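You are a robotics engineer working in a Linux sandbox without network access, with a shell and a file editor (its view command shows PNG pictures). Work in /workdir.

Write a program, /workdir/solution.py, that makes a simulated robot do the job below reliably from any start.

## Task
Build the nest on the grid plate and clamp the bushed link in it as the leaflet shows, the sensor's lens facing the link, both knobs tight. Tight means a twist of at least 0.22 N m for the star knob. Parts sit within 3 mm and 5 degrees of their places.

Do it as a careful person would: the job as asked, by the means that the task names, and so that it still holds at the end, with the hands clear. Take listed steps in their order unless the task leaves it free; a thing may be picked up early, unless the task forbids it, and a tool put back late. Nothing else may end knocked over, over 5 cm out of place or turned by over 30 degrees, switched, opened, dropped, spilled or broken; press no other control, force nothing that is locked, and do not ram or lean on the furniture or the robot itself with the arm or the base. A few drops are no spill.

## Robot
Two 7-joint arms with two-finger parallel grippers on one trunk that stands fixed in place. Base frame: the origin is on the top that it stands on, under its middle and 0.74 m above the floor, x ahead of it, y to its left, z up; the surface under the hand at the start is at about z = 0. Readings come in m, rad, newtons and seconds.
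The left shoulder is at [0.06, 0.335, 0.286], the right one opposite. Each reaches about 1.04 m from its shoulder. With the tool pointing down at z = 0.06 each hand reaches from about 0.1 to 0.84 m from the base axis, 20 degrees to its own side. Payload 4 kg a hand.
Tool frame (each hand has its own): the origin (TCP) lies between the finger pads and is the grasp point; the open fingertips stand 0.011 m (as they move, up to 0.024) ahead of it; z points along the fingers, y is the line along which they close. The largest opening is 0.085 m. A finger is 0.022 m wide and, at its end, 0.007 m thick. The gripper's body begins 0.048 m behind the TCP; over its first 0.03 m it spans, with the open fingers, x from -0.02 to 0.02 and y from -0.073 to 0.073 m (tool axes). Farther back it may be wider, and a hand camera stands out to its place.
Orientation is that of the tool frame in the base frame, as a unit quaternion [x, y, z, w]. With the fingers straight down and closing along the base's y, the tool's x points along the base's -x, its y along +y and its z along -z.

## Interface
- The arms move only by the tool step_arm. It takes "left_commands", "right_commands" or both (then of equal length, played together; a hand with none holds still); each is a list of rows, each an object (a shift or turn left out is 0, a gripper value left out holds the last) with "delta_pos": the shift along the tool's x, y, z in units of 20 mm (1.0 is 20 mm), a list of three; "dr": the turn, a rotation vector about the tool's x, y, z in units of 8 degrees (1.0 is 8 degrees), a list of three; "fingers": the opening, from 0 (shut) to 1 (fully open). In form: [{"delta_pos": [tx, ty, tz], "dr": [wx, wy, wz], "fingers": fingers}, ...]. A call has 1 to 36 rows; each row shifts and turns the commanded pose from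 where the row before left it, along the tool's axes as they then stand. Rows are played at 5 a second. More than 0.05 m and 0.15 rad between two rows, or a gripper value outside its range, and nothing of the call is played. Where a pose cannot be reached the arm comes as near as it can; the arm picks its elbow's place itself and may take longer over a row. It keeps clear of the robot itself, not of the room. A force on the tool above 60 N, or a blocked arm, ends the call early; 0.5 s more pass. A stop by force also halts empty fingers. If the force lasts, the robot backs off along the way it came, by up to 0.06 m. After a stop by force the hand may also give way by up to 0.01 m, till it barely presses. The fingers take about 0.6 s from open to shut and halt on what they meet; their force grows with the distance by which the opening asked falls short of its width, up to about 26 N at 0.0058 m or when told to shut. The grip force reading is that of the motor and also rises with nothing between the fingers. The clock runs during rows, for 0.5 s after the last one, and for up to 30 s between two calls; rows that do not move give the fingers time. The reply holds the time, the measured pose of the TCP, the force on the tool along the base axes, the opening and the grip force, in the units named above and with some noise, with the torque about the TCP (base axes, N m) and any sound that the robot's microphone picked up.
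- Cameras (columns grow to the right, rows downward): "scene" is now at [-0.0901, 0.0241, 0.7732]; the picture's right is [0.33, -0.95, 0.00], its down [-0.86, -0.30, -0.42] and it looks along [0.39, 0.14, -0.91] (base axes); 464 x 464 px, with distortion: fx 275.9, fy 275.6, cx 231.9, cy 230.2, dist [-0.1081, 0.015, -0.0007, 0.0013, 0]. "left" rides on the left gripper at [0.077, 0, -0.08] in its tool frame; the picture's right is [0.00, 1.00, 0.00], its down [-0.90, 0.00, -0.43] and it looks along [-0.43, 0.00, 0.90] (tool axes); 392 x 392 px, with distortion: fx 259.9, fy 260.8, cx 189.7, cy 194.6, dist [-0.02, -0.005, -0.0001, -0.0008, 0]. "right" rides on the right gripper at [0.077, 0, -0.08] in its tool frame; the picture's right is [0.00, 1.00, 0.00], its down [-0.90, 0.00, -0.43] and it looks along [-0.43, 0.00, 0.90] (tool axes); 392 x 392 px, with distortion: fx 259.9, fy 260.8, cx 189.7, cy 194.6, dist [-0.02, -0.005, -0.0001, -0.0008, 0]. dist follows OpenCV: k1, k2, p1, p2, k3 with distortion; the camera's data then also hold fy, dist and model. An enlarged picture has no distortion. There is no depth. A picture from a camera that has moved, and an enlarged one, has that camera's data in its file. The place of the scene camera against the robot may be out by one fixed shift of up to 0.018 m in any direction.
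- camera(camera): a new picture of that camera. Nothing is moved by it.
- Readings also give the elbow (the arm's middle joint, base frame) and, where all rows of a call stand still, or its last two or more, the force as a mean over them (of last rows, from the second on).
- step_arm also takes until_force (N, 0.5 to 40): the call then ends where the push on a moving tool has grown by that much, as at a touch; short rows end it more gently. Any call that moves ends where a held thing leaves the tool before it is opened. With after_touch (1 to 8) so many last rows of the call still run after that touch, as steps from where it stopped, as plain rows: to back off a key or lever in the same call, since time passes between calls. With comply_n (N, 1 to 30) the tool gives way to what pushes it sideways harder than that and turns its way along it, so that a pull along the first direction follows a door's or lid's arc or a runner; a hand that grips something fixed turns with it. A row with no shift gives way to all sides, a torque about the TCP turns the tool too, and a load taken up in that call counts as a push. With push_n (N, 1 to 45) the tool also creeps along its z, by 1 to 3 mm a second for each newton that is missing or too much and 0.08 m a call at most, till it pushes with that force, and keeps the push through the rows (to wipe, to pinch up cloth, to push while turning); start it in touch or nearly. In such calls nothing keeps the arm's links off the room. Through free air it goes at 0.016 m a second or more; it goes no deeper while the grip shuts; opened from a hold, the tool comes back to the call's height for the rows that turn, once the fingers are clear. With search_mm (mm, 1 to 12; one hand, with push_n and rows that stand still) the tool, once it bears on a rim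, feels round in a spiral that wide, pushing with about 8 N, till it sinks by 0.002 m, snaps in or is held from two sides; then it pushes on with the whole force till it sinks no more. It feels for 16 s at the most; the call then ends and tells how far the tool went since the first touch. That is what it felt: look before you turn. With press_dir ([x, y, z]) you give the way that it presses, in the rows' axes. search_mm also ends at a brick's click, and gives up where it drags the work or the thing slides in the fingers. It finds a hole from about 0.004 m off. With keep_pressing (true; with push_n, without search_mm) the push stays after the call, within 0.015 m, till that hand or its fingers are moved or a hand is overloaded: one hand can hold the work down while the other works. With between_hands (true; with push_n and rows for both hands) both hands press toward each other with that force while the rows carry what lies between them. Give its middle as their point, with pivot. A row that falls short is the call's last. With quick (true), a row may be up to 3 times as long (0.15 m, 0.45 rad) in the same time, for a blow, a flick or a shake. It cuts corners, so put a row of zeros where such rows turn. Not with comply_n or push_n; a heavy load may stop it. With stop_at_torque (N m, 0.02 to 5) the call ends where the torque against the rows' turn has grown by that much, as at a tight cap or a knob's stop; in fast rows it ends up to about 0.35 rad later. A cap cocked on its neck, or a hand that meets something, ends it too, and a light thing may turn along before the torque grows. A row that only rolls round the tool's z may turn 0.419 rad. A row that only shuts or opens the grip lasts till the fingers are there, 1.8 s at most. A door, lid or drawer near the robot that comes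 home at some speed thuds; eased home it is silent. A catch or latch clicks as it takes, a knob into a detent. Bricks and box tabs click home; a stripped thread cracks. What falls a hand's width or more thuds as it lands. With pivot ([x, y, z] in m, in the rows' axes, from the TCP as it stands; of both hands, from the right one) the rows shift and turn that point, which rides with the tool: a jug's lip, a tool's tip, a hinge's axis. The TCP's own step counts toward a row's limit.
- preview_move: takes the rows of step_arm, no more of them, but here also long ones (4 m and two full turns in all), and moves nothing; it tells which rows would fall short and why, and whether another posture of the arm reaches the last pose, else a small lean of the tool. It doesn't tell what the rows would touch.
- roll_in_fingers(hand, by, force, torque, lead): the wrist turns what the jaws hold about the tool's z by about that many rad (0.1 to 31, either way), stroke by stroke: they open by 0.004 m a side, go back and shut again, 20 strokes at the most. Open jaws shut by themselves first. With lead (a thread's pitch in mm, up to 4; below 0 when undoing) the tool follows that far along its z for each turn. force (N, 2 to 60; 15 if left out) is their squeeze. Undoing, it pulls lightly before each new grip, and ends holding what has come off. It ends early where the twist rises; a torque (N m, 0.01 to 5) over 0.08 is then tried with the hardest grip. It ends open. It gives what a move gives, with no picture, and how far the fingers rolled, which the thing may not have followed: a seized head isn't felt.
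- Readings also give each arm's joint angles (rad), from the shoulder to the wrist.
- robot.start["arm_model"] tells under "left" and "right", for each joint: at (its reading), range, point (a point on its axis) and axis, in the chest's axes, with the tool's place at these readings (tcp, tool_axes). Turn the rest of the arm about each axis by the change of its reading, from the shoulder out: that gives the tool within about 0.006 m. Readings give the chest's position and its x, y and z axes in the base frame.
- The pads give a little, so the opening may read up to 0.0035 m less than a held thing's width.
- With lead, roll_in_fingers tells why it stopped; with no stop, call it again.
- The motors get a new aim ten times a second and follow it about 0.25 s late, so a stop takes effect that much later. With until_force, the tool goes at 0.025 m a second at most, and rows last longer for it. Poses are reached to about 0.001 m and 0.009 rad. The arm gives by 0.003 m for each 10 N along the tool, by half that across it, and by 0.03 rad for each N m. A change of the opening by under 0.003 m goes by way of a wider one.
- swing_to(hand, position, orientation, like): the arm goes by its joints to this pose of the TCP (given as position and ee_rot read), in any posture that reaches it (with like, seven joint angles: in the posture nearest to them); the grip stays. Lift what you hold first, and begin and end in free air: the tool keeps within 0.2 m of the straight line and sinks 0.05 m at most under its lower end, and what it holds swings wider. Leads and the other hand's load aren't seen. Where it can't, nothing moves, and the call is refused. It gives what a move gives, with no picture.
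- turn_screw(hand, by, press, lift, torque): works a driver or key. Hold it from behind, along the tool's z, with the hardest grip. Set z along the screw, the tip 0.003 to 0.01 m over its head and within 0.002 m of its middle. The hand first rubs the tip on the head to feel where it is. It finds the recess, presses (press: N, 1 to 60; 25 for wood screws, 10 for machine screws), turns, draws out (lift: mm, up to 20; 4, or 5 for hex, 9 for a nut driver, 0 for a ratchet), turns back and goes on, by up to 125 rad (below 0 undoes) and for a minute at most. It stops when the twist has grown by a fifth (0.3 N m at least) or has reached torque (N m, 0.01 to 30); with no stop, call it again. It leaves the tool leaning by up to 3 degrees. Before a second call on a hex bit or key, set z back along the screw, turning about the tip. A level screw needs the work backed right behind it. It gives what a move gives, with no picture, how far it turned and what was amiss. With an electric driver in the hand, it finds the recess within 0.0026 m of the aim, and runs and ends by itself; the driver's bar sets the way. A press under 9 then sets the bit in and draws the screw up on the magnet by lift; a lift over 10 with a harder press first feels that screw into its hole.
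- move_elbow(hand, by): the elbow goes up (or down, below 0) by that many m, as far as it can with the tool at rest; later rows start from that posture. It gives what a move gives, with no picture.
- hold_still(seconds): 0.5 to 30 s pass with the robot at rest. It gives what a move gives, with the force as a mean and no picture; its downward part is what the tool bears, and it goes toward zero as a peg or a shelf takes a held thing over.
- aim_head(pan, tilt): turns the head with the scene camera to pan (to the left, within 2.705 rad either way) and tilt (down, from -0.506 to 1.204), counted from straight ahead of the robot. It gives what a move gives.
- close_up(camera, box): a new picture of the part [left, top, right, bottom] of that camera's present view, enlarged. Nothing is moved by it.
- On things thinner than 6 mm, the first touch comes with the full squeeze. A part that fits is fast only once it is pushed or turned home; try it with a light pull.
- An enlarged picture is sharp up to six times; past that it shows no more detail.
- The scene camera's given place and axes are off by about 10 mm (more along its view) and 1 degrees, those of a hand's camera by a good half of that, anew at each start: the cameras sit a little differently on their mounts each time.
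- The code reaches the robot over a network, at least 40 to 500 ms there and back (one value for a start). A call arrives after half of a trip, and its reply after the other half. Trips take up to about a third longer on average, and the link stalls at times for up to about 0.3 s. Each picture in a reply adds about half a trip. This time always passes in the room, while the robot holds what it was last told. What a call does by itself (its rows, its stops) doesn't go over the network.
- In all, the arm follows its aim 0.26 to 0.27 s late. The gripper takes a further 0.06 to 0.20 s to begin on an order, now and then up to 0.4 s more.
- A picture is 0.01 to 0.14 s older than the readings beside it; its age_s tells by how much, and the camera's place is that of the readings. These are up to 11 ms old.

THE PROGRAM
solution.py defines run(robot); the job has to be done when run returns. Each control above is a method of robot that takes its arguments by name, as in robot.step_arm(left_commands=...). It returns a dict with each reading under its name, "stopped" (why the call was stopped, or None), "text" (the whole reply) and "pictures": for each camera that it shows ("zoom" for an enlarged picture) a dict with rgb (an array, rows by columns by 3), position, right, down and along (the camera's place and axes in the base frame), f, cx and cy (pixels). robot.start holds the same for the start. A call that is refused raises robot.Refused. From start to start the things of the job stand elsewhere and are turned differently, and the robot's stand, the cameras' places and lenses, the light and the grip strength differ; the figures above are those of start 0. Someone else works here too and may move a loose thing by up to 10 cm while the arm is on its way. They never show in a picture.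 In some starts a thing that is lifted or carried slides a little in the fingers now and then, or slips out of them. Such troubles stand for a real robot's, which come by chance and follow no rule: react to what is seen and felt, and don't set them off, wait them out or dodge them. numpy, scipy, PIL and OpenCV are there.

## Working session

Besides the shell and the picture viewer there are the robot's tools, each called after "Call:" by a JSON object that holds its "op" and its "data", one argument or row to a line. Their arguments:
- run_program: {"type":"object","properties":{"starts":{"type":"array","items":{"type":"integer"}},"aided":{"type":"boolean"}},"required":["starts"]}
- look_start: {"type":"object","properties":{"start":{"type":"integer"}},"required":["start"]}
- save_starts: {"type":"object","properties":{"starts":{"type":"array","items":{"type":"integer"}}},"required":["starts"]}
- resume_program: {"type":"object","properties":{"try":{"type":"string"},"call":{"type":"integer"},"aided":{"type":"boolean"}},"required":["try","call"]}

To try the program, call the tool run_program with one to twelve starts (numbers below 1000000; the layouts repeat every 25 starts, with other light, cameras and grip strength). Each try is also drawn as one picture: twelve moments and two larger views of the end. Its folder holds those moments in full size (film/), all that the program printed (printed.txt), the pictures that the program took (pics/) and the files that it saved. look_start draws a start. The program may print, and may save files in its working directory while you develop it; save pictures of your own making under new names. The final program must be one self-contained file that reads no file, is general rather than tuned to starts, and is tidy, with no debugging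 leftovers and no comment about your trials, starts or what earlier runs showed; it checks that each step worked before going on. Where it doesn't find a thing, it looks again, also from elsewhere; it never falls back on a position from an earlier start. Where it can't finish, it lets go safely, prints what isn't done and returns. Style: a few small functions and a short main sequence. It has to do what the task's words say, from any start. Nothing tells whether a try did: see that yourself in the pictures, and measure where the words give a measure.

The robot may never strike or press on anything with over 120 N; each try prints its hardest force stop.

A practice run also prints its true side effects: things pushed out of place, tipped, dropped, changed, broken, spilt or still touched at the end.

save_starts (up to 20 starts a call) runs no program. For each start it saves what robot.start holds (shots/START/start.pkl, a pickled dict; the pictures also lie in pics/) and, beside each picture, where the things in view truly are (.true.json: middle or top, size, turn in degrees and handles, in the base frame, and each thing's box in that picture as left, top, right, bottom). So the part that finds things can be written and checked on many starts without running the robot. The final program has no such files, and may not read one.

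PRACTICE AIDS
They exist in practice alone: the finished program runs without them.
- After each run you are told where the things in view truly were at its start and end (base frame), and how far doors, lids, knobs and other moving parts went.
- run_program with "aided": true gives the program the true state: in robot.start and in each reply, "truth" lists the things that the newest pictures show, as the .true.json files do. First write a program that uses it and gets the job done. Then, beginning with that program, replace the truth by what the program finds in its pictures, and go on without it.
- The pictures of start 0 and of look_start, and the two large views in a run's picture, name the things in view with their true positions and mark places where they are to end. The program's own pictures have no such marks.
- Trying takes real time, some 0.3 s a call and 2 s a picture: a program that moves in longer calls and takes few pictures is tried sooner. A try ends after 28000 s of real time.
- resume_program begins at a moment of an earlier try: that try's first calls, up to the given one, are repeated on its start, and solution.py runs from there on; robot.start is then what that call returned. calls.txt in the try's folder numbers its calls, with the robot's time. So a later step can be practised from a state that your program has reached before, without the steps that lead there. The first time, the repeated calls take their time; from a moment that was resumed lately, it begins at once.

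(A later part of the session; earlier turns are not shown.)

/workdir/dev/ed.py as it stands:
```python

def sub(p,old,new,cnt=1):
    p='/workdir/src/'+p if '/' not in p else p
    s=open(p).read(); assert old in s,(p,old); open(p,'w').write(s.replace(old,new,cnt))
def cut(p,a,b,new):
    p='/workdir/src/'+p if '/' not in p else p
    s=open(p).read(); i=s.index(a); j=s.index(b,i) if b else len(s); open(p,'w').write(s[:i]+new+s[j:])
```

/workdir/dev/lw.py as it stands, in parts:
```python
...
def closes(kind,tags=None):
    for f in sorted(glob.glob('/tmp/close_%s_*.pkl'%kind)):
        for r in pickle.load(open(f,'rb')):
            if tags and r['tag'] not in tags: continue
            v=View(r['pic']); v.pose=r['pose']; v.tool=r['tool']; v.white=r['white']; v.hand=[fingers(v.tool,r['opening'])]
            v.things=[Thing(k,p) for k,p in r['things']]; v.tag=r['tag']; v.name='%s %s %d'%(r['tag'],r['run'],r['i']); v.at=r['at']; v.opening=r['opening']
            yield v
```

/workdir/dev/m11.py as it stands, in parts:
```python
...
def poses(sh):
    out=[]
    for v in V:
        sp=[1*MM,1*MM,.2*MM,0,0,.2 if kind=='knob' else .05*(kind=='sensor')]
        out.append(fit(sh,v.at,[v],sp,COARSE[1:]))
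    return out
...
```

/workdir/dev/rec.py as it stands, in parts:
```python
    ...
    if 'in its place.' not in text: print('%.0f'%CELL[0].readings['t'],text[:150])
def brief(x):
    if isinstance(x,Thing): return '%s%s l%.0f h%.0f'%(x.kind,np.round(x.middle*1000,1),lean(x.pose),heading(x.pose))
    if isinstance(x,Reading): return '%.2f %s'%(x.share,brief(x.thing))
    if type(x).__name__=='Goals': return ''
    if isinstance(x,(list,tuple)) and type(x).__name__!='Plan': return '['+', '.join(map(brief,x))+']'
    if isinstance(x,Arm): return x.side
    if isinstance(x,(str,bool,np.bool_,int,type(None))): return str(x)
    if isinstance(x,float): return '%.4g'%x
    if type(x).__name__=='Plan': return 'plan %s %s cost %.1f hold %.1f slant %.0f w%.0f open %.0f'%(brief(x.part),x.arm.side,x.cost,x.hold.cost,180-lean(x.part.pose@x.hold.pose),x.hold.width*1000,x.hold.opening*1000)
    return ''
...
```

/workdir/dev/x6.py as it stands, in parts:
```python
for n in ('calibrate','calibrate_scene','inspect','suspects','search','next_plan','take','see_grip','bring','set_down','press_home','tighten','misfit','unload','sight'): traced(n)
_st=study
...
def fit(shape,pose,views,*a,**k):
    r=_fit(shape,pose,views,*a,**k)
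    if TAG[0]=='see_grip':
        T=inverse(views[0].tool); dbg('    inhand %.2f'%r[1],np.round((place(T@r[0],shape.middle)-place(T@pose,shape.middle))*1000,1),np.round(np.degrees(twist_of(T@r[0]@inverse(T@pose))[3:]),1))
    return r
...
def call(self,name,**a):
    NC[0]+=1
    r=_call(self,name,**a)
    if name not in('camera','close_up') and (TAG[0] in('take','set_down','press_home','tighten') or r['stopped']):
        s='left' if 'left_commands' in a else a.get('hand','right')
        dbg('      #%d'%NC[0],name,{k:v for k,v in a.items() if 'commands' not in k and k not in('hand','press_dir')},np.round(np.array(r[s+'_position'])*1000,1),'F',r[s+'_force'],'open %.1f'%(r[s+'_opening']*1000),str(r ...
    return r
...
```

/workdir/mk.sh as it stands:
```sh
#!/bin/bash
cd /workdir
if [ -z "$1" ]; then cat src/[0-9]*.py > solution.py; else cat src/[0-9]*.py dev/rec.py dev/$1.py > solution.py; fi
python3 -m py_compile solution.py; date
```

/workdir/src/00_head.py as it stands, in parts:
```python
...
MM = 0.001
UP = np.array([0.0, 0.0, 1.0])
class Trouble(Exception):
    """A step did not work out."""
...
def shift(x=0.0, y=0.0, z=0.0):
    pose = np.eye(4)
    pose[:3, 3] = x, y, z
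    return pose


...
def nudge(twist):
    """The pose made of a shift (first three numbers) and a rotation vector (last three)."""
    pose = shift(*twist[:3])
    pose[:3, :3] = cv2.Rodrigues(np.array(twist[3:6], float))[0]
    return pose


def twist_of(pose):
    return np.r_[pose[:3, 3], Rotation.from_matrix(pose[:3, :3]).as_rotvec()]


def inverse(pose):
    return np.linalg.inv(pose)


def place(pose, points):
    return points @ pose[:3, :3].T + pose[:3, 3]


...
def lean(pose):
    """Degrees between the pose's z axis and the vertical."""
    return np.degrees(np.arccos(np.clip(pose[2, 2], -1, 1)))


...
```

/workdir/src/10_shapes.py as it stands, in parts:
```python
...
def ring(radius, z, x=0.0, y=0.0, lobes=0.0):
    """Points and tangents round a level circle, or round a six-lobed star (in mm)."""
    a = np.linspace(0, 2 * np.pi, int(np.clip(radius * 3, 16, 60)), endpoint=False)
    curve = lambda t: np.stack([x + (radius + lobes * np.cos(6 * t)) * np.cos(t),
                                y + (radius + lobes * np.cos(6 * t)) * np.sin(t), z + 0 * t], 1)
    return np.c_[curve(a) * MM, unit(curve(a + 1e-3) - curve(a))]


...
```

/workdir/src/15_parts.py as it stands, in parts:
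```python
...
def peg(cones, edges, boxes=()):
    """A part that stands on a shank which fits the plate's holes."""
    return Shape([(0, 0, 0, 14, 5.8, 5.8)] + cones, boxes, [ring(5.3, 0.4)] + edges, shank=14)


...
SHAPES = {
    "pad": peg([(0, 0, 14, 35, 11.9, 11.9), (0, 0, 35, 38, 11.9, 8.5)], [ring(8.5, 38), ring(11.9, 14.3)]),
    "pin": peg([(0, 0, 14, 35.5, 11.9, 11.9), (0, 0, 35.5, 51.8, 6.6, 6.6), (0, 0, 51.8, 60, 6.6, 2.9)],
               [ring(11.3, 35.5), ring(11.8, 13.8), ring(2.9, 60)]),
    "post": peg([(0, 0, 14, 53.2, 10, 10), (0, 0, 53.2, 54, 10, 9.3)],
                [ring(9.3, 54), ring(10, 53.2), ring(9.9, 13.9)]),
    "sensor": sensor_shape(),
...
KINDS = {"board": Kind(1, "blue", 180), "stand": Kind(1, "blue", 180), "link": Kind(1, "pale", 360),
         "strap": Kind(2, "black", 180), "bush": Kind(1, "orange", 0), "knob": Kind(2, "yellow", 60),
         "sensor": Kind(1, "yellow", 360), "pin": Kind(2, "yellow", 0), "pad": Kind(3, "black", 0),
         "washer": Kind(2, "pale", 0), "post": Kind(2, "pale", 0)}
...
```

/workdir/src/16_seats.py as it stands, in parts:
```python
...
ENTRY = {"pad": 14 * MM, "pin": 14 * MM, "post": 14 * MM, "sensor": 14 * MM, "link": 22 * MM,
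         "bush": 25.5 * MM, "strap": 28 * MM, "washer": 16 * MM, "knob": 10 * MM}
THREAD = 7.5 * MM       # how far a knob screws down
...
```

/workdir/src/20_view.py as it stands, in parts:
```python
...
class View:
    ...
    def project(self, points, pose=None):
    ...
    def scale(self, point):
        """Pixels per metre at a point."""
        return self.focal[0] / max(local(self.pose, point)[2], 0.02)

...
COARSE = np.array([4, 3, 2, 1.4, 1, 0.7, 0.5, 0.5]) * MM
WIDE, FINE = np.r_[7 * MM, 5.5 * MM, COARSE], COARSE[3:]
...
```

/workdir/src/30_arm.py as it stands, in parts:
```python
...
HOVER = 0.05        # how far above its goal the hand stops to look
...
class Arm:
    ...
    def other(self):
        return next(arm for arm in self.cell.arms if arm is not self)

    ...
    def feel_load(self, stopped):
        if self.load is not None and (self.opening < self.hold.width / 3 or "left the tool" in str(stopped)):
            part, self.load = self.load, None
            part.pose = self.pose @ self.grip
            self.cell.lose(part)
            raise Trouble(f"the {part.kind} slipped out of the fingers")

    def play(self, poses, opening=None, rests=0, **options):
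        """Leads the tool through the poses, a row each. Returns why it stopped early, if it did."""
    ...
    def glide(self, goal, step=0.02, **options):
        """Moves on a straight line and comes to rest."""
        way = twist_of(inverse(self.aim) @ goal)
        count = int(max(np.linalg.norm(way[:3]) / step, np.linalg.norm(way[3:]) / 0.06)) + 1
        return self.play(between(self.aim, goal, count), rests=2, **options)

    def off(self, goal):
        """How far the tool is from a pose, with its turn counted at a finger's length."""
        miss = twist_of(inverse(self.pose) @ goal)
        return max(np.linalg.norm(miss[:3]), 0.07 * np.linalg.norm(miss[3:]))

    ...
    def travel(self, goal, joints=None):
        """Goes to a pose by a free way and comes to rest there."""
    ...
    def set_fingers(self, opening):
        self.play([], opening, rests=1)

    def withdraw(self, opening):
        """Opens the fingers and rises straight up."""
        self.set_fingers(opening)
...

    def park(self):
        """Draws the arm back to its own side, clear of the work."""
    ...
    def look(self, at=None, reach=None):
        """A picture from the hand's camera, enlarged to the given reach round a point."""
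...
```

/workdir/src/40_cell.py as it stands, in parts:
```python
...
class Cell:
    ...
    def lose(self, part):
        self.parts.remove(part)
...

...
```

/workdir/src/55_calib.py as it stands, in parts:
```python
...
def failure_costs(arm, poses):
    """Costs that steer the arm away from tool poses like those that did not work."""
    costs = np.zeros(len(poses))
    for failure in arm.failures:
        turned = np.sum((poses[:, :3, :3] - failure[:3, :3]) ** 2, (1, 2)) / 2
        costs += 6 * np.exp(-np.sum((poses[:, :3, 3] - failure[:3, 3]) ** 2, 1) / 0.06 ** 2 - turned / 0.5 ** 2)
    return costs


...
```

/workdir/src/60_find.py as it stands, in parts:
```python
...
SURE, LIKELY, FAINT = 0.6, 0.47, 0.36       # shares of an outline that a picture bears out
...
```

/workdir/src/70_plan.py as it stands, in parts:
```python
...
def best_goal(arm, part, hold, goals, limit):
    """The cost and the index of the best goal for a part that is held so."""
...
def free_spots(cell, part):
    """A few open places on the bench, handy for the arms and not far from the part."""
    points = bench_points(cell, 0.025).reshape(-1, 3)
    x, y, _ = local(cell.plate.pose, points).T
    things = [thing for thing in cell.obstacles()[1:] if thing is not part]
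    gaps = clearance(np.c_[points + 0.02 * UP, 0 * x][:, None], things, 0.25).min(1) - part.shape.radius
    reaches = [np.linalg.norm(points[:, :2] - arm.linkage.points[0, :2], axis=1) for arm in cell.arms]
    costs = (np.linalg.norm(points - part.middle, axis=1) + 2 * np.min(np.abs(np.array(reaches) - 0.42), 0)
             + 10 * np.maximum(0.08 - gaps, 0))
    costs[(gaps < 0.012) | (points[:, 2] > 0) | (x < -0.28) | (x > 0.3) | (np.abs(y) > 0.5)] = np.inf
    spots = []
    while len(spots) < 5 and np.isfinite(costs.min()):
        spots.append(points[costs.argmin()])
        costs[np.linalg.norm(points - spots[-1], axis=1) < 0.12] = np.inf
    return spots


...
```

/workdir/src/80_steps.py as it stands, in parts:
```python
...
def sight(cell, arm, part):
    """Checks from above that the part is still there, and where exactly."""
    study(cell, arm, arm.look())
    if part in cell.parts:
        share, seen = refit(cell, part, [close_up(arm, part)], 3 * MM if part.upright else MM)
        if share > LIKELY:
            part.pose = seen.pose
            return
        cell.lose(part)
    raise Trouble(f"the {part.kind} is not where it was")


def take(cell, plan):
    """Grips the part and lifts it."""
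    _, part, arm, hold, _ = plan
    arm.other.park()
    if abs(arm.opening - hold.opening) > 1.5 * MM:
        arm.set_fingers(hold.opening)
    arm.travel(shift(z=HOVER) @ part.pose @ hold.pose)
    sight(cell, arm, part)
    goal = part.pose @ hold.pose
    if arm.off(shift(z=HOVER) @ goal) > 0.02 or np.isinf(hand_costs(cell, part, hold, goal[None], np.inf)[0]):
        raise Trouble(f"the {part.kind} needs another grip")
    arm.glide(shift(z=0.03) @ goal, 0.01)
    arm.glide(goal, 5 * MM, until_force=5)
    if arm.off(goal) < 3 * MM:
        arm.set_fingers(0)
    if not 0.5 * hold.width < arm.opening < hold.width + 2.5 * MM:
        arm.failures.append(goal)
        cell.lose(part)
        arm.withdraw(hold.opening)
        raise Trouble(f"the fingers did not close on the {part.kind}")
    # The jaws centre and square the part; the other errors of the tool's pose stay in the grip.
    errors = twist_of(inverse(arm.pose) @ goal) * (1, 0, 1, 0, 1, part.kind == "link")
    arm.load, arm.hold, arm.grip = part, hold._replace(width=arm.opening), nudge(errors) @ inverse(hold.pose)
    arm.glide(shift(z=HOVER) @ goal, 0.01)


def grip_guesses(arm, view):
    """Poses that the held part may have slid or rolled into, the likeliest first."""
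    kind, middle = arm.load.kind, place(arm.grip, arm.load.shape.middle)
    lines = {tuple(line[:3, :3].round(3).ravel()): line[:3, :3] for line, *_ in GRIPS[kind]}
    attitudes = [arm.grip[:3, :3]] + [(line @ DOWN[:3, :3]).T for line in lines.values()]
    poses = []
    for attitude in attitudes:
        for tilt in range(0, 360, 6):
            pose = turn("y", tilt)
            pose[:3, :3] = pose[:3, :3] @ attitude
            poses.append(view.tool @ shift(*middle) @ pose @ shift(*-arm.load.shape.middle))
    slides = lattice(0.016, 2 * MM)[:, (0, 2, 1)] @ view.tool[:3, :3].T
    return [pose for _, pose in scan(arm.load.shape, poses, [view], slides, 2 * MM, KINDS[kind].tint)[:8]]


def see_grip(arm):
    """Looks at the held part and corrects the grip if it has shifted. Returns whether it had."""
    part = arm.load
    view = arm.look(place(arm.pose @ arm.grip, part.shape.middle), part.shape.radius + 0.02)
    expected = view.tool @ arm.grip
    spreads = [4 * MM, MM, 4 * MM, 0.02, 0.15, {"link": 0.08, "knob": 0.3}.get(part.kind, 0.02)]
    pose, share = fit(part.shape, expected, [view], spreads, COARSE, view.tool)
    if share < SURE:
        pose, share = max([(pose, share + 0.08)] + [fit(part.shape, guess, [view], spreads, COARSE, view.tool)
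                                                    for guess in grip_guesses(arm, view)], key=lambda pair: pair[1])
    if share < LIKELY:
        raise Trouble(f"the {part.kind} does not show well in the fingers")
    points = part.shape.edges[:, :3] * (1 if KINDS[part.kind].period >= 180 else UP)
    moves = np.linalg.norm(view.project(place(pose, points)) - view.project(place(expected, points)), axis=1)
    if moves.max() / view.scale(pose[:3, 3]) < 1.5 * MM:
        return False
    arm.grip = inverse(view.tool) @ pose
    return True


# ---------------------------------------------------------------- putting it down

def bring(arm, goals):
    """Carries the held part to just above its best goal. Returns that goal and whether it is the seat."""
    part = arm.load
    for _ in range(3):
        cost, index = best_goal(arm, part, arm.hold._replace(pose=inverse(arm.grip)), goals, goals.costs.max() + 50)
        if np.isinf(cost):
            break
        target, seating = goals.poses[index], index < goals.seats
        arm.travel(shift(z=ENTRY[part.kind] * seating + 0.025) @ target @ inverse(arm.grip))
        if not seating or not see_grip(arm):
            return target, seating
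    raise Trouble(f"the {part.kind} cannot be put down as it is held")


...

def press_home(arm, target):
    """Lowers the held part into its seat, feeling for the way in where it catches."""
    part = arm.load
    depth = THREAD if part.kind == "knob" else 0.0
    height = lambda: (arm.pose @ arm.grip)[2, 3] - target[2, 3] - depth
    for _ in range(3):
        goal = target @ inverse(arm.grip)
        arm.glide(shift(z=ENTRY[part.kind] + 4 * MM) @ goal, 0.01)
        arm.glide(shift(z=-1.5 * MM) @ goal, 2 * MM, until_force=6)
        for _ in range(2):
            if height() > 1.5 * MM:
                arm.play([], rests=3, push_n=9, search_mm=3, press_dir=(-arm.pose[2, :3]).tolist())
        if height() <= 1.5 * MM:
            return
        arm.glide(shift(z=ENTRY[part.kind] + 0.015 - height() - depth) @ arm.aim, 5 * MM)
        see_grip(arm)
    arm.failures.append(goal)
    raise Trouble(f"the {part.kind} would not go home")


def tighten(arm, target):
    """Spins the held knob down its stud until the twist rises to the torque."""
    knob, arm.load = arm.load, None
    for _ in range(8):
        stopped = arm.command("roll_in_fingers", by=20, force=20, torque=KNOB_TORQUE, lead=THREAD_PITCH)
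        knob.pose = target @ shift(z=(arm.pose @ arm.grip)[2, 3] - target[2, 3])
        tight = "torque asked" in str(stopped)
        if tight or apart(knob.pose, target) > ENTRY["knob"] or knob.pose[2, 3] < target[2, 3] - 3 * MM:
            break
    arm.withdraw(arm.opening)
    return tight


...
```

View /workdir/v/post.png

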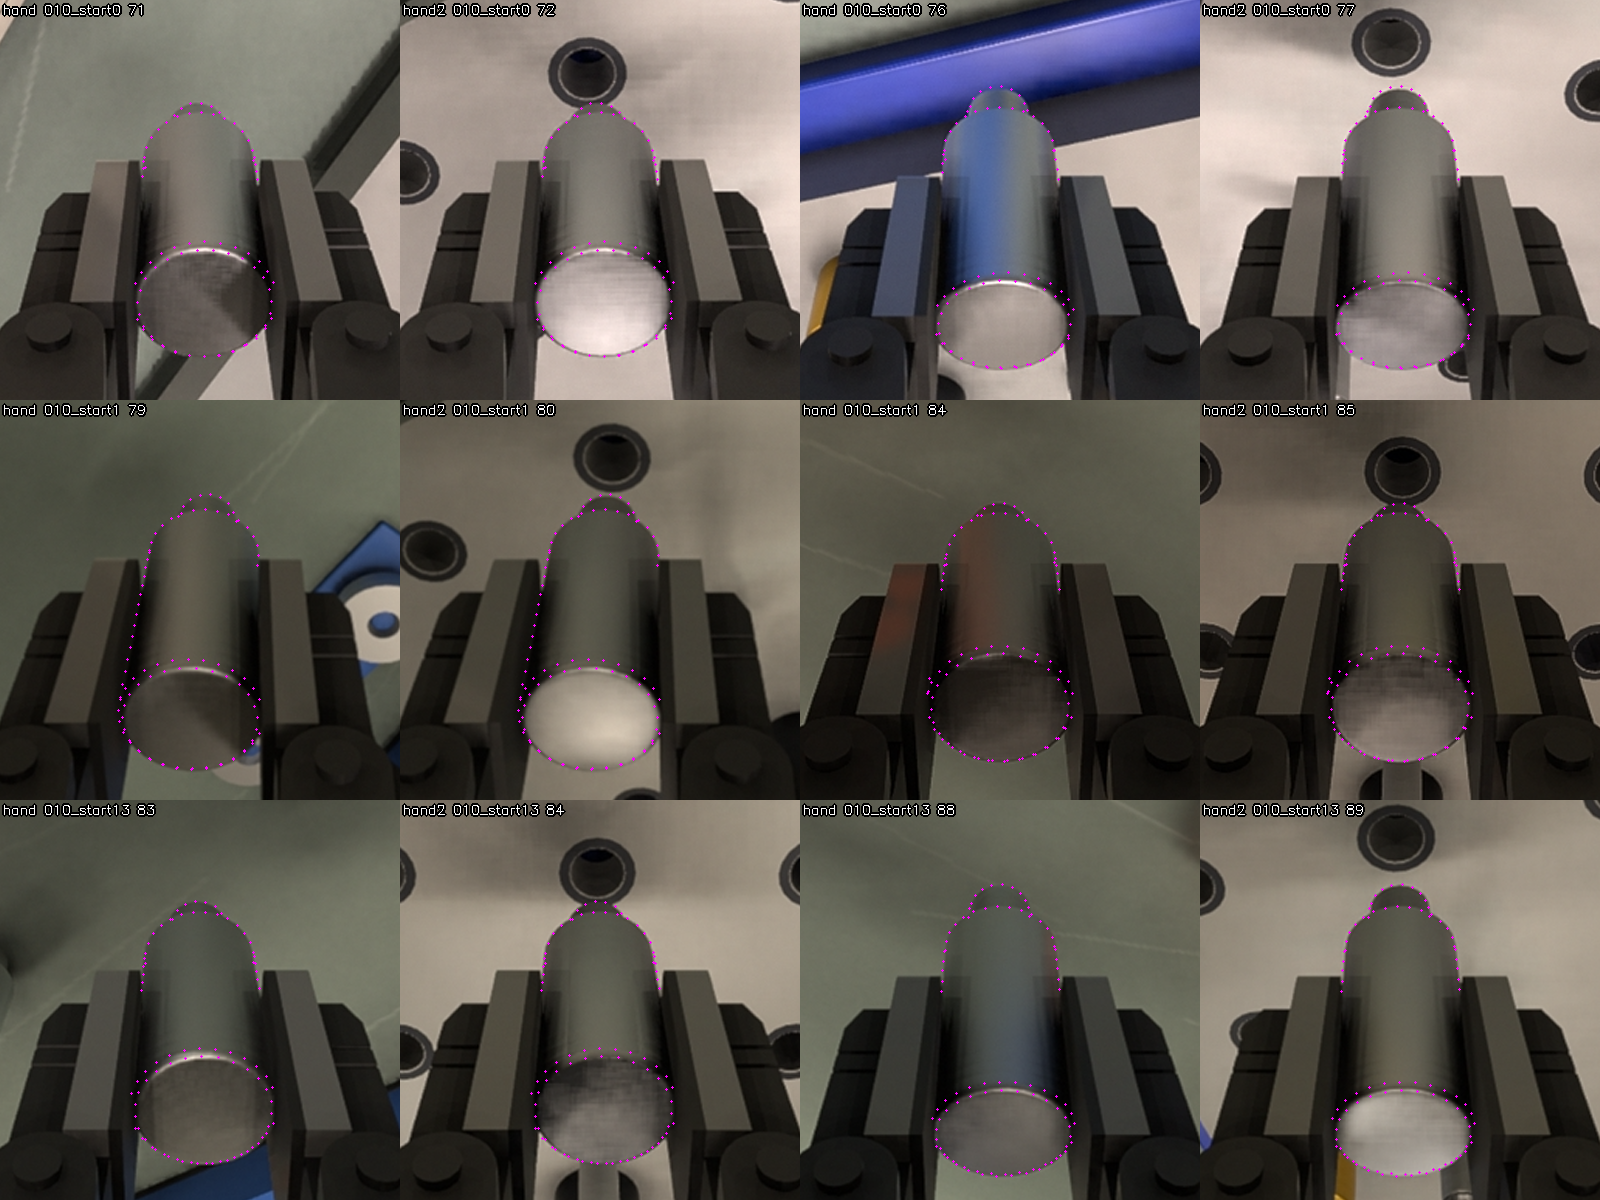

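```bash
cd /workdir && awk '/> take.*link/{p=1} /> take.*strap/{p=0} p' runs/010_start7/debug.txt | cut -c1-250 | grep -v "study\|travel" ; grep -c "search_mm" runs/010_start*/debug.txt; grep -h -B1 "search_mm" runs/010_start*/debug.txt | cut -c1-260
```

```text
 1284   750 117 > take  [0.9083, link[  98.3 -126.5   17. ] l0 h171, left, [0, , 0.048, 0.058], [, , 1]]
 1290   758 117       #271 step_arm {} [  96.6 -145.8   91.1] F [-0.4, -0.2, 0.6] open 58.0 None
 1292   760 117       #272 move_elbow {'by': 0.039593519629907314} [  96.6 -145.8   91.3] F [-0.1, -0.4, 0.0] open 58.0 None
 1292   760 117 > sight  left link[  98.3 -126.5   17. ] l0 h171
 1297   762 119       #275 step_arm {} [  94.2 -145.4   70.6] F [0.3, -0.1, 0.2] open 58.0 None
 1298   765 119       #276 step_arm {'until_force': 5} [  93.2 -146.9   41.2] F [-0.1, 0.4, 0.2] open 58.0 None
 1300   766 119       #277 step_arm {} [  93.4 -146.    41.5] F [-0.5, -0.6, 1.0] open 48.0 None
 1303   769 119       #278 step_arm {} [  95.  -145.    91.6] F [0.3, 0.3, -4.1] open 48.0 None
 1303   769 119 > see_grip left
 1304   769 120     inhand 0.67 [-0.9 -0.  -0.1] [-0.2 -0.2  0.1]
 1304   769 120 < see_grip False
 1304   769 120 > bring left [, , 1]
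 1319   776 120 > see_grip left
 1321   776 121     inhand 0.67 [-0.7 -0.1 -0.3] [-0.1 -0.2  0.2]
 1321   776 121 < see_grip False
 1321   776 121 < bring [, True]
 1321   776 121 > press_home left 
 1324   778 121       #282 step_arm {} [255.  150.9 121.2] F [0.7, 0.1, -4.3] open 48.0 None
 1331   782 121       #283 step_arm {'until_force': 6} [255.7 149.9  97.5] F [1.1, -0.4, 1.0] open 48.0 None
 1338   786 122 > misfit  link[235.4 149.9  73. ] l0 h-90  []
 1338   786 122 NOTE A link is in its place.
 1338   786 122 > next_plan  bush  0
 1340   786 122 < next_plan [2.739, bush[177.9 624.8  17.2] l0 h0, left, [1.2, , 0.0358, 0.0458], [, , 24]]
 1340   786 122 > take  [2.739, bush[177.9 624.8  17.2] l0 h0, left, [1.2, , 0.0358, 0.0458], [, , 24]]
 1346   794 122       #287 step_arm {} [179.1 625.6  99.1] F [0.2, -0.8, -0.5] open 45.4 None
 1346   794 122 > sight  left bush[177.9 624.8  17.2] l0 h0
 1350   794 124     refit 0.81 bush[177.7 624.7  17.2] l0 h0 d [-0.2 -0.1  0. ] dh 0.0
 1351   796 124       #290 step_arm {} [177.9 624.3  82.3] F [0.9, 0.0, 0.6] open 45.4 None
 1354   798 124       #291 step_arm {'until_force': 5} [176.6 623.9  51.8] F [-0.5, 0.5, 0.0] open 45.4 None
 1356   800 124       #292 step_arm {} [177.1 624.   51.9] F [-0.3, 0.1, 0.7] open 34.8 None
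 1359   802 124       #293 step_arm {} [177.9 625.8 102.2] F [0.5, -0.5, -0.6] open 34.8 None
 1359   802 124 > see_grip left
 1360   802 125     inhand 0.79 [ 0.3 -0.1 -0.4] [ 0.3 -0.2  0. ]
 1360   802 125 < see_grip False
 1360   802 125 > bring left [, , 24]
 1367   809 125 > see_grip left
 1368   809 126     inhand 0.77 [ 0.  -0.2  0.1] [ 0.3 -0.4  0. ]
 1368   809 126 < see_grip False
 1368   809 126 < bring [, True]
 1368   809 126 > press_home left 
 1370   811 126       #297 step_arm {} [256.1 150.9 146.3] F [0.3, 0.6, -0.6] open 34.8 None
 1373   812 126       #298 step_arm {'until_force': 6} [257.1 150.3 141.7] F [-0.1, -0.9, 0.8] open 34.8 stopped in row 4 (left hand): the force on the tool changed by as much as was asked; the commanded pose now lies on the row's line, as far along 
 1388   820 126       #299 step_arm {'push_n': 9, 'search_mm': 3} [257.8 151.9 116. ] F [0.2, 0.0, 0.6] open 34.8 stopped in row 3 (left hand): it sank and bears again, or is held from two sides; the commanded pose is now the measured one
 1394   824 127 > misfit  bush[256.7 151.6  81.4] l1 h-135  []
 1394   824 127     refit 0.91 bush[256.9 151.3  81.2] l0 h-135 d [ 1.9  1.4 -0.9] dh -0.0
 1394   824 127 < misfit sits askew
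 1403   834 129 > misfit  bush[256.9 151.3  81.2] l0 h-135  [, ]
 1403   834 129     refit 0.85 bush[256.5 151.3  81.3] l0 h-135 d [ 1.5  1.4 -0.8] dh 0.0
 1403   834 129 NOTE A bush is in its place.
 1403   834 129 > next_plan  strap  0
 1403   834 129 < next_plan [1.725, strap[296.3 -93.1   6. ] l0 h49, left, [0, , 0.024, 0.034], [, , 2]]
runs/010_start0/debug.txt:6
runs/010_start1/debug.txt:9
runs/010_start13/debug.txt:0
runs/010_start2/debug.txt:2
runs/010_start3/debug.txt:1
runs/010_start6/debug.txt:0
runs/010_start7/debug.txt:3
runs/010_start8/debug.txt:3
  772   437  83       #186 step_arm {'until_force': 6} [356.  296.7  82.1] F [-0.8, 2.0, 1.0] open 21.9 stopped in row 7 (left hand): the force on the tool changed by as much as was asked; the commanded pose now lies on the row's line, as far along as the tool
  799   454  83       #187 step_arm {'push_n': 9, 'search_mm': 3} [354.8 299.5  79.6] F [1.9, -4.0, 6.8] open 21.9 None
  828   471  83       #188 step_arm {'push_n': 9, 'search_mm': 3} [354.7 299.5  78.7] F [-3.5, -9.8, 7.5] open 21.9 None
--
  837   477  84       #192 step_arm {'until_force': 6} [357.  296.5  92.6] F [-0.4, 0.7, 1.0] open 21.9 stopped in row 4 (left hand): the force on the tool changed by as much as was asked; the commanded pose now lies on the row's line, as far along as the tool
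  846   482  84       #193 step_arm {'push_n': 9, 'search_mm': 3} [357.  298.9  79.3] F [-1.1, -0.2, 0.9] open 21.9 stopped in row 3 (left hand): it sank and bears again, or is held from two sides; the commanded pose is now the measured one
  873   500  84       #194 step_arm {'push_n': 9, 'search_mm': 3} [354.9 297.   77.3] F [2.4, 1.3, 7.2] open 21.9 None
--
 1042   620 104       #254 step_arm {'until_force': 6} [354.3 149.  116.7] F [0.6, 0.1, -1.3] open 23.8 stopped in row 11 (left hand): the force on the tool changed by as much as was asked; the commanded pose now lies on the row's line, as far along as the too
 1051   627 104       #255 step_arm {'push_n': 9, 'search_mm': 3} [355.3 150.3  98.8] F [0.5, 0.3, -2.3] open 23.8 stopped in row 3 (left hand): it sank and bears again, or is held from two sides; the commanded pose is now the measured one
--
 1128   682 114       #285 step_arm {'until_force': 6} [354.1 149.9 115.4] F [1.6, 0.8, 1.4] open 26.1 stopped in row 10 (left hand): the force on the tool changed by as much as was asked; the commanded pose now lies on the row's line, as far along as the tool
 1133   684 114       #286 step_arm {'push_n': 9, 'search_mm': 3} [354.2 150.1 109.1] F [1.2, 0.1, -0.3] open 26.1 stopped in row 3 (left hand): it sank and bears again, or is held from two sides; the commanded pose is now the measured one
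--
  568   291  65       #139 step_arm {'until_force': 6} [258.6 148.5  75.8] F [1.4, 2.7, 0.5] open 23.9 stopped in row 7 (right hand): the force on the tool changed by as much as was asked; the commanded pose now lies on the row's line, as far along as the tool
  574   295  65       #140 step_arm {'push_n': 9, 'search_mm': 3} [259.2 150.   63.2] F [0.8, 1.4, -0.1] open 23.9 stopped in row 3 (right hand): it sank and bears again, or is held from two sides; the commanded pose is now the measured one
--
  655   354  75       #171 step_arm {'until_force': 6} [306.7 246.3  74.8] F [0.0, -0.7, -0.8] open 23.6 stopped in row 6 (left hand): the force on the tool changed by as much as was asked; the commanded pose now lies on the row's line, as far along as the too
  678   372  75       #172 step_arm {'push_n': 9, 'search_mm': 3} [306.  244.7  62.5] F [0.4, 0.6, 5.3] open 23.6 None
--
  812   459  91       #219 step_arm {'until_force': 6} [354.8 247.   81.8] F [0.7, 0.9, 0.8] open 21.7 stopped in row 9 (right hand): the force on the tool changed by as much as was asked; the commanded pose now lies on the row's line, as far along as the tool
  839   476  91       #220 step_arm {'push_n': 9, 'search_mm': 3} [355.2 250.1  79.7] F [-1.6, -5.7, 6.3] open 21.7 None
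  866   493  91       #221 step_arm {'push_n': 9, 'search_mm': 3} [354.6 250.5  79. ] F [-0.7, -4.9, 9.2] open 21.7 None
--
  877   500  92       #225 step_arm {'until_force': 6} [354.6 246.4  93. ] F [0.0, 0.0, 0.3] open 21.7 stopped in row 4 (right hand): the force on the tool changed by as much as was asked; the commanded pose now lies on the row's line, as far along as the tool
  887   506  92       #226 step_arm {'push_n': 9, 'search_mm': 3} [354.2 250.   79.4] F [0.2, -0.2, 1.3] open 21.7 stopped in row 3 (right hand): it sank and bears again, or is held from two sides; the commanded pose is now the measured one
  917   523  92       #227 step_arm {'push_n': 9, 'search_mm': 3} [353.5 249.3  79. ] F [3.8, -5.8, 8.8] open 21.7 None
--
  928   529  93       #231 step_arm {'until_force': 6} [354.8 246.2  79.2] F [0.2, 3.4, 0.8] open 21.7 stopped in row 10 (right hand): the force on the tool changed by as much as was asked; the commanded pose now lies on the row's line, as far along as the too
  954   546  93       #232 step_arm {'push_n': 9, 'search_mm': 3} [355.3 248.   77.9] F [0.6, 1.4, 4.9] open 21.7 None
  979   563  93       #233 step_arm {'push_n': 9, 'search_mm': 3} [355.3 247.7  77.1] F [-1.8, 0.5, 7.2] open 21.7 None
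--
 1350   830 132       #355 step_arm {'until_force': 6} [354.4 100.7 114.9] F [0.2, -0.4, 1.6] open 25.9 stopped in row 9 (left hand): the force on the tool changed by as much as was asked; the commanded pose now lies on the row's line, as far along as the tool
 1355   833 132       #356 step_arm {'push_n': 9, 'search_mm': 3} [354.2 100.1 108.4] F [0.4, 0.0, 0.9] open 25.9 stopped in row 3 (left hand): it sank and bears again, or is held from two sides; the commanded pose is now the measured one
--
  941   570 116       #257 step_arm {'until_force': 6} [304.2 199.1 115.9] F [-0.4, 0.9, -2.9] open 24.0 stopped in row 10 (left hand): the force on the tool changed by as much as was asked; the commanded pose now lies on the row's line, as far along as the to
  949   575 116       #258 step_arm {'push_n': 9, 'search_mm': 3} [304.7 200.9  97.9] F [0.7, 1.0, -3.2] open 24.0 stopped in row 3 (left hand): it sank and bears again, or is held from two sides; the commanded pose is now the measured one
--
 1099   682 136       #316 step_arm {'until_force': 6} [304.2  99.5 114.1] F [0.6, 0.1, 0.9] open 23.9 stopped in row 9 (left hand): the force on the tool changed by as much as was asked; the commanded pose now lies on the row's line, as far along as the tool 
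 1105   684 136       #317 step_arm {'push_n': 9, 'search_mm': 3} [304.6 100.1 107.4] F [-0.8, 1.5, 0.4] open 23.9 stopped in row 3 (left hand): it sank and bears again, or is held from two sides; the commanded pose is now the measured one
--
 1028   526 120       #255 step_arm {'until_force': 6} [354.7 249.2 116.2] F [0.2, 0.5, -2.0] open 24.0 stopped in row 10 (left hand): the force on the tool changed by as much as was asked; the commanded pose now lies on the row's line, as far along as the too
 1035   530 120       #256 step_arm {'push_n': 9, 'search_mm': 3} [354.2 250.4  98.1] F [0.2, 0.5, -2.5] open 24.0 stopped in row 3 (left hand): it sank and bears again, or is held from two sides; the commanded pose is now the measured one
--
 1373   812 126       #298 step_arm {'until_force': 6} [257.1 150.3 141.7] F [-0.1, -0.9, 0.8] open 34.8 stopped in row 4 (left hand): the force on the tool changed by as much as was asked; the commanded pose now lies on the row's line, as far along as the too
 1388   820 126       #299 step_arm {'push_n': 9, 'search_mm': 3} [257.8 151.9 116. ] F [0.2, 0.0, 0.6] open 34.8 stopped in row 3 (left hand): it sank and bears again, or is held from two sides; the commanded pose is now the measured one
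--
 1451   884 138       #334 step_arm {'until_force': 6} [305.6 100.5 115.3] F [1.2, -0.2, -2.7] open 24.0 stopped in row 10 (left hand): the force on the tool changed by as much as was asked; the commanded pose now lies on the row's line, as far along as the to
 1457   888 138       #335 step_arm {'push_n': 9, 'search_mm': 3} [305.8  99.7  97.2] F [0.4, 0.1, -2.1] open 24.0 stopped in row 3 (left hand): it sank and bears again, or is held from two sides; the commanded pose is now the measured one
--
 1526   944 148       #365 step_arm {'until_force': 6} [304.8  99.6 115.9] F [-0.3, 0.1, 0.7] open 26.2 stopped in row 9 (left hand): the force on the tool changed by as much as was asked; the commanded pose now lies on the row's line, as far along as the tool
 1533   948 148       #366 step_arm {'push_n': 9, 'search_mm': 3} [306.3 100.5 109.7] F [-0.3, -0.2, 0.3] open 26.2 stopped in row 3 (left hand): it sank and bears again, or is held from two sides; the commanded pose is now the measured one
--
 1029   601 104       #243 step_arm {'until_force': 6} [373.6 300.   93.8] F [0.1, -0.1, 0.7] open 22.1 stopped in row 5 (left hand): the force on the tool changed by as much as was asked; the commanded pose now lies on the row's line, as far along as the tool
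 1040   608 104       #244 step_arm {'push_n': 9, 'search_mm': 3} [371.2 299.8  79.5] F [-0.3, -1.0, 0.4] open 22.1 stopped in row 3 (left hand): it sank and bears again, or is held from two sides; the commanded pose is now the measured one
--
 1206   730 125       #305 step_arm {'until_force': 6} [355.2 149.8 116.5] F [-0.3, 0.3, -3.1] open 24.0 stopped in row 10 (left hand): the force on the tool changed by as much as was asked; the commanded pose now lies on the row's line, as far along as the to
 1213   736 125       #306 step_arm {'push_n': 9, 'search_mm': 3} [353.6 150.9  98.3] F [0.5, 0.1, -2.1] open 24.0 stopped in row 3 (left hand): it sank and bears again, or is held from two sides; the commanded pose is now the measured one
--
 1243   764 130       #321 step_arm {'until_force': 6} [355.7 250.1 113.7] F [-0.7, 0.8, -0.2] open 25.7 stopped in row 10 (left hand): the force on the tool changed by as much as was asked; the commanded pose now lies on the row's line, as far along as the to
 1250   769 130       #322 step_arm {'push_n': 9, 'search_mm': 3} [354.3 250.7 107.5] F [-0.8, -0.5, 0.7] open 25.7 stopped in row 3 (left hand): it sank and bears again, or is held from two sides; the commanded pose is now the measured one
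```

```bash
cd /workdir && cat > /tmp/e.py <<'E'
exec(open('dev/ed.py').read())
cut('80_steps.py','    arm.glide(shift(z=0.03) @ goal, 0.01)','def grip_guesses','''    arm.glide(shift(z=0.03) @ goal, 0.01)
    touched = arm.glide(goal, 5 * MM, until_force=5)
    if arm.off(goal) < (3 if touched else 7) * MM:
        arm.set_fingers(0)
    if not 0.5 * hold.width < arm.opening < min(hold.width + 3 * MM, hold.opening - MM):
        arm.failures.append(goal)
        cell.lose(part)
        arm.withdraw(hold.opening)
        raise Trouble(f"the fingers did not close on the {part.kind}")
    # The jaws centre and square the part; the other errors of the tool's pose stay in the grip.
    errors = twist_of(inverse(arm.pose) @ goal) * (1, 0, 1, 0, 1, part.kind == "link")
    arm.load, arm.hold, arm.grip = part, hold, nudge(errors) @ inverse(hold.pose)
    arm.glide(shift(z=HOVER) @ goal, 0.01)


''')
cut('80_steps.py','def see_grip','# ---------------------------------------------------------------- putting','''def see_grip(arm):
    """Looks at the held part and corrects the grip if it has shifted. Returns whether it had."""
    part = arm.load
    view = arm.look(place(arm.pose @ arm.grip, part.shape.middle), part.shape.radius + 0.02)
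    expected = view.tool @ arm.grip
    spreads = np.array([4 * MM, MM, 4 * MM, 0.02, 0.15, {"link": 0.08, "knob": 0.3}.get(part.kind, 0.02)])
    fit_from = lambda pose: fit(part.shape, pose, [view], spreads, COARSE, view.tool)
    merit = lambda pair: pair[1]
    pose, share = fit(part.shape, expected, [view], spreads * (0.1, 0.5, 0.1, 0.5, 0.1, 1), FINE, view.tool)
    pose, share = max((pose, share + 0.05), fit_from(expected), key=merit)
    if share < SURE:
        pose, share = max((pose, share + 0.08), *map(fit_from, grip_guesses(arm, view)), key=merit)
    if share < LIKELY:
        raise Trouble(f"the {part.kind} does not show well in the fingers")
    points = part.shape.edges[:, :3] * (1 if KINDS[part.kind].period >= 180 else UP)
    moves = np.linalg.norm(view.project(place(pose, points)) - view.project(place(expected, points)), axis=1)
    if moves.max() / view.scale(pose[:3, 3]) < 1.5 * MM:
        return False
    arm.grip = inverse(view.tool) @ pose
    arm.hold = arm.hold._replace(pose=inverse(arm.grip))
    return True


''')
sub('80_steps.py','best_goal(arm, part, arm.hold._replace(pose=inverse(arm.grip)), goals,','best_goal(arm, part, arm.hold, goals,')
cut('80_steps.py','def press_home','def tighten','''def press_home(arm, target):
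    """Lowers the held part into its seat, feeling for the way in where it catches."""
    part = arm.load
    depth = THREAD if part.kind == "knob" else 0.0
    height = lambda: (arm.pose @ arm.grip)[2, 3] - target[2, 3] - depth
    for _ in range(3):
        goal = target @ inverse(arm.grip)
        arm.glide(shift(z=ENTRY[part.kind] + 4 * MM) @ goal, 0.01)
        arm.glide(shift(z=-1.5 * MM) @ goal, 2 * MM, until_force=6)
        for _ in range(2):
            if height() > 1.5 * MM:
                arm.play([], rests=3, push_n=9, search_mm=3, press_dir=(-arm.pose[2, :3]).tolist())
        if height() <= 1.5 * MM:
            centred = shift(z=height()) @ goal
            if not depth and arm.off(centred) > 1.2 * MM:
                arm.glide(centred, MM, until_force=4)
            return
        arm.glide(shift(z=ENTRY[part.kind] + 0.015 - height() - depth) @ arm.aim, 5 * MM)
        see_grip(arm)
    arm.failures.append(goal)
    raise Trouble(f"the {part.kind} would not go home")


''')
sub('30_arm.py','self.opening < self.hold.width / 3','self.opening < 2 * MM')
sub('55_calib.py','''        costs += 6 * np.exp(-np.sum((poses[:, :3, 3] - failure[:3, 3]) ** 2, 1) / 0.06 ** 2 - turned / 0.5 ** 2)''',
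'''        nearness = np.exp(-np.sum((poses[:, :3, 3] - failure[:3, 3]) ** 2, 1) / 0.08 ** 2)
        costs += nearness * (2 + 4 * np.exp(-turned / 0.5 ** 2))''')
sub('70_plan.py','''    costs = (np.linalg.norm(points - part.middle, axis=1) + 2 * np.min(np.abs(np.array(reaches) - 0.42), 0)
             + 10 * np.maximum(0.08 - gaps, 0))''','''    costs = (0.6 * np.linalg.norm(points - part.middle, axis=1) + np.hypot(x, y)
             + 2 * np.min(np.abs(np.array(reaches) - 0.42), 0) + 10 * np.maximum(0.08 - gaps, 0))''')
sub('70_plan.py','handy for the arms and not far from the part','handy for the arms and not far from the part and the plate')
sub('15_parts.py','[ring(9.3, 54), ring(10, 53.2), ring(9.9, 13.9)]','[ring(9.5, 53.9), ring(9.9, 13.9)]')
sub('dev/x6.py',"type(x).__name__!='Plan': return","type(x).__name__ not in('Plan',): return") if 0 else None
E
python3 /tmp/e.py; cat > dev/t20.py <<'E'
exec(open('/workdir/dev/load.py').read()); exec(open('/workdir/dev/lw.py').read())
for kind in sys.argv[1:]:
    for tags in (['sight'],['hand','hand2'],['misfit']):
        print(kind,tags,np.sort([fit(SHAPES[kind],v.at,[v],[2*MM,2*MM,.5*MM,.01,.01,.1*bool(KINDS[kind].period)],COARSE)[1] for v in closes(kind,tags)]).round(2))
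E
OMP_NUM_THREADS=1 python3 dev/t20.py post; sed -i 's/\[ring(9.5, 53.9), ring(9.9, 13.9)\]/[ring(9.3, 54), ring(10, 53.2), ring(9.9, 13.9)]/' src/15_parts.py;  OMP_NUM_THREADS=1 python3 dev/t20.py post pad pin sensor link bush strap washer knob
```

```text
post ['sight'] [0.02 0.5  0.5  0.51 0.51 0.6  0.61 0.61 0.61 0.62 0.62 0.62 0.63 0.63 0.64 0.67 0.69 0.7  0.7  0.71 0.71 0.73 0.81 0.81 0.83]
post ['hand', 'hand2'] [0.59 0.73 0.73 0.74 0.74 0.74 0.74 0.75 0.76 0.76 0.76 0.76 0.77 0.77 0.78 0.78 0.78 0.78 0.79 0.79 0.79 0.8  0.8  0.8  0.8  0.81 0.82 0.82 0.83 0.84 0.84 0.86 0.87]
post ['misfit'] []
post ['sight'] [0.05 0.47 0.47 0.48 0.48 0.56 0.57 0.59 0.6  0.6  0.61 0.61 0.62 0.64 0.65 0.65 0.67 0.68 0.7  0.71 0.72 0.75 0.78 0.8  0.8 ]
post ['hand', 'hand2'] [0.49 0.55 0.58 0.61 0.64 0.64 0.65 0.65 0.67 0.67 0.7  0.7  0.71 0.71 0.72 0.72 0.73 0.73 0.73 0.73 0.73 0.74 0.74 0.74 0.74 0.74 0.74 0.75 0.75 0.75 0.76 0.76 0.8 ]
post ['misfit'] []
pad ['sight'] [0.02 0.79 0.8  0.82 0.83 0.83 0.83 0.84 0.85 0.86 0.87 0.87 0.89 0.89 0.89 0.9  0.9  0.9  0.91 0.92 0.92 0.92 0.93 0.94 0.94 0.94 0.94 0.94 0.94 0.94 0.94 0.94 0.95
 0.95 0.95 0.95 0.95 0.96]
pad ['hand', 'hand2'] [0.73 0.75 0.76 0.77 0.79 0.8  0.8  0.81 0.82 0.83 0.83 0.83 0.83 0.83 0.83 0.84 0.84 0.85 0.86 0.86 0.87 0.87 0.88 0.88 0.88 0.88 0.88 0.89 0.89 0.89 0.89 0.89 0.89
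 0.89 0.89 0.89 0.9  0.9  0.9  0.9  0.9  0.9  0.9  0.91 0.91 0.91 0.91 0.92 0.92 0.92 0.92 0.92 0.93 0.93 0.95 0.95]
pad ['misfit'] []
pin ['sight'] [0.6  0.64 0.69 0.72 0.72 0.74 0.77 0.78 0.8  0.8  0.81 0.81 0.82 0.83 0.85 0.86 0.86 0.9 ]
pin ['hand', 'hand2'] [0.58 0.62 0.64 0.69 0.7  0.75 0.76 0.76 0.76 0.76 0.77 0.78 0.78 0.78 0.79 0.79 0.79 0.79 0.8  0.8  0.81 0.81 0.81 0.81 0.81 0.81 0.82 0.82 0.82 0.82 0.82 0.84 0.87
 0.87]
pin ['misfit'] []
sensor ['sight'] [0.59 0.66 0.7  0.71 0.72 0.72 0.74 0.75 0.75 0.76 0.76 0.76 0.77 0.77 0.77 0.78 0.79 0.79 0.8  0.8  0.8  0.82 0.82 0.83 0.83 0.83 0.86]
sensor ['hand', 'hand2'] [0.22 0.44 0.52 0.52 0.54 0.56 0.58 0.58 0.67 0.68 0.69 0.69 0.7  0.7  0.71 0.71 0.71 0.73 0.73 0.74 0.74 0.75 0.76 0.76 0.77 0.78 0.78 0.79 0.8  0.82]
sensor ['misfit'] []
link ['sight'] [0.63 0.64 0.65 0.66 0.69 0.69 0.7  0.7  0.7  0.72 0.72 0.72 0.72 0.74 0.76 0.79]
link ['hand', 'hand2'] [0.34 0.58 0.6  0.62 0.63 0.65 0.67 0.67 0.67 0.68 0.68 0.68 0.68 0.69 0.7  0.7  0.7  0.71 0.71 0.73 0.75 0.8 ]
link ['misfit'] []
bush ['sight'] [0.78 0.81 0.81 0.82 0.83 0.83]
bush ['hand', 'hand2'] [0.64 0.74 0.75 0.76 0.76 0.77 0.79 0.79 0.8  0.8  0.82 0.86]
bush ['misfit'] []
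strap ['sight'] [0.83 0.84 0.84 0.85 0.85 0.86 0.86 0.86 0.86 0.87 0.88 0.89 0.9  0.9 ]
strap ['hand', 'hand2'] [0.64 0.75 0.81 0.81 0.82 0.82 0.83 0.83 0.83 0.84 0.84 0.85 0.85 0.85 0.87 0.87 0.87 0.87 0.87 0.88 0.89 0.89 0.9  0.91 0.91]
strap ['misfit'] []
washer ['sight'] [0.92 0.92 0.92 0.93 0.94 0.95 0.95 0.95 0.95 0.95 0.96 0.97 0.97]
washer ['hand', 'hand2'] [0.8  0.81 0.83 0.83 0.83 0.83 0.85 0.85 0.85 0.85 0.86 0.87 0.87 0.87 0.87 0.88 0.88 0.89 0.89 0.89 0.89 0.9  0.9  0.92]
washer ['misfit'] []
knob ['sight'] [0.63 0.64 0.65 0.68 0.69 0.69 0.7  0.72 0.72 0.72 0.73 0.73 0.73 0.74 0.75 0.75 0.76 0.76 0.77 0.77 0.77 0.79 0.8  0.84]
knob ['hand', 'hand2'] [0.76 0.78 0.78 0.79 0.79 0.81 0.81 0.82 0.82 0.83 0.83 0.83 0.84 0.84 0.84 0.85 0.85 0.86 0.86 0.87 0.87 0.87 0.89 0.9  0.91 0.92]
knob ['misfit'] []
```

```bash
cd /workdir && cat > /tmp/e.py <<'E'
exec(open('dev/ed.py').read())
sub('15_parts.py','''    "post": peg([(0, 0, 14, 53.2, 10, 10), (0, 0, 53.2, 54, 10, 9.3)],
                [ring(9.3, 54), ring(10, 53.2), ring(9.9, 13.9)]),''','''    "post": peg([(0, 0, 14, 53.2, 10, 10), (0, 0, 53.2, 54, 10, 9.3)], [ring(9.5, 53.9), ring(9.9, 13.9)]),''')
sub('80_steps.py','''        if share > LIKELY:
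            part.pose = seen.pose''','''        if share > FAINT:
            part.pose = seen.pose''')
s=open('dev/x6.py').read()
s=s.replace("for n in ('calibrate'","for n in ('seat_part','calibrate'")
open('dev/x6.py','w').write(s)
s=open('dev/rec.py').read()
s=s.replace("if isinstance(x,(list,tuple)) and type(x).__name__!='Plan'","if isinstance(x,(list,tuple)) and type(x).__name__!='Plan'")
i=s.index("def brief(x):")
s=s.replace("def brief(x):\n","def brief(x):\n    if isinstance(x,Plan): return 'plan %s %s cost %.1f hold %.1f slant %.0f w%.0f open %.0f'%(brief(x.part),x.arm.side,x.cost,x.hold.cost,180-lean(x.part.pose@x.hold.pose),x.hold.width*1000,x.hold.opening*1000)\n")
open('dev/rec.py','w').write(s)
open('dev/x8.py','w').write(open('dev/x6.py').read()+'''
TIGHT=[]; _ti=tighten
def tighten(arm,target):
    r=_ti(arm,target); TIGHT.append((arm,shift(z=-HOVER)@arm.aim)); return r
_sd=stand_down
def stand_down(cell):
    if len(TIGHT)==2:
        try:
            arm,pose=TIGHT[0]; arm.other.park(); arm.travel(shift(z=HOVER)@pose); arm.set_fingers(.045); arm.glide(pose,.005,until_force=5)
            r=cell.call('roll_in_fingers',hand=arm.side,by=6,force=20,torque=.25,lead=1.25); print('RECHECK',r['text'][:260]); arm.aim=arm.pose; arm.withdraw(.045)
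        except Trouble as t: print('recheck',t)
    _sd(cell)
''')
E
python3 /tmp/e.py; grep -n "def brief" -A3 dev/rec.py | head; grep -n "class Plan\|Plan = " src/*.py; ./mk.sh x8; grep -h "roll_in" runs/010_start0/debug.txt | cut -c1-330
```

```text
35:def brief(x):
36-    if isinstance(x,Plan): return 'plan %s %s cost %.1f hold %.1f slant %.0f w%.0f open %.0f'%(brief(x.part),x.arm.side,x.cost,x.hold.cost,180-lean(x.part.pose@x.hold.pose),x.hold.width*1000,x.hold.opening*1000)
37-    if isinstance(x,Thing): return '%s%s l%.0f h%.0f'%(x.kind,np.round(x.middle*1000,1),lean(x.pose),heading(x.pose))
38-    if isinstance(x,Reading): return '%.2f %s'%(x.share,brief(x.thing))
src/70_plan.py:31:Plan = namedtuple("Plan", "cost part arm hold goals")
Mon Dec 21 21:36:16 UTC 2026
 1241   781 119       #302 roll_in_fingers {'by': 20, 'force': 20, 'torque': 0.35, 'lead': 1.25} [355.2 249.6 128.1] F [0.2, 0.5, 0.0] open 53.8 None
 1308   841 119       #303 roll_in_fingers {'by': 20, 'force': 20, 'torque': 0.35, 'lead': 1.25} [354.8 250.6 125.6] F [0.1, 0.3, 0.5] open 53.8 None
 1381   897 119       #304 roll_in_fingers {'by': 20, 'force': 20, 'torque': 0.35, 'lead': 1.25} [354.5 250.2 124.8] F [0.3, 0.7, 0.1] open 53.7 the twist at the wrist rose to the torque asked for
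 1476  1008 124       #324 roll_in_fingers {'by': 20, 'force': 20, 'torque': 0.35, 'lead': 1.25} [354.9 149.7 126.1] F [-0.6, 0.1, -0.2] open 54.2 None
 1547  1068 124       #325 roll_in_fingers {'by': 20, 'force': 20, 'torque': 0.35, 'lead': 1.25} [355.1 150.2 123.8] F [0.0, 0.2, -0.7] open 54.2 None
 1637  1123 124       #326 roll_in_fingers {'by': 20, 'force': 20, 'torque': 0.35, 'lead': 1.25} [354.7 150.3 122.8] F [0.4, 0.1, -0.2] open 53.4 the twist at the wrist rose to the torque asked for
```

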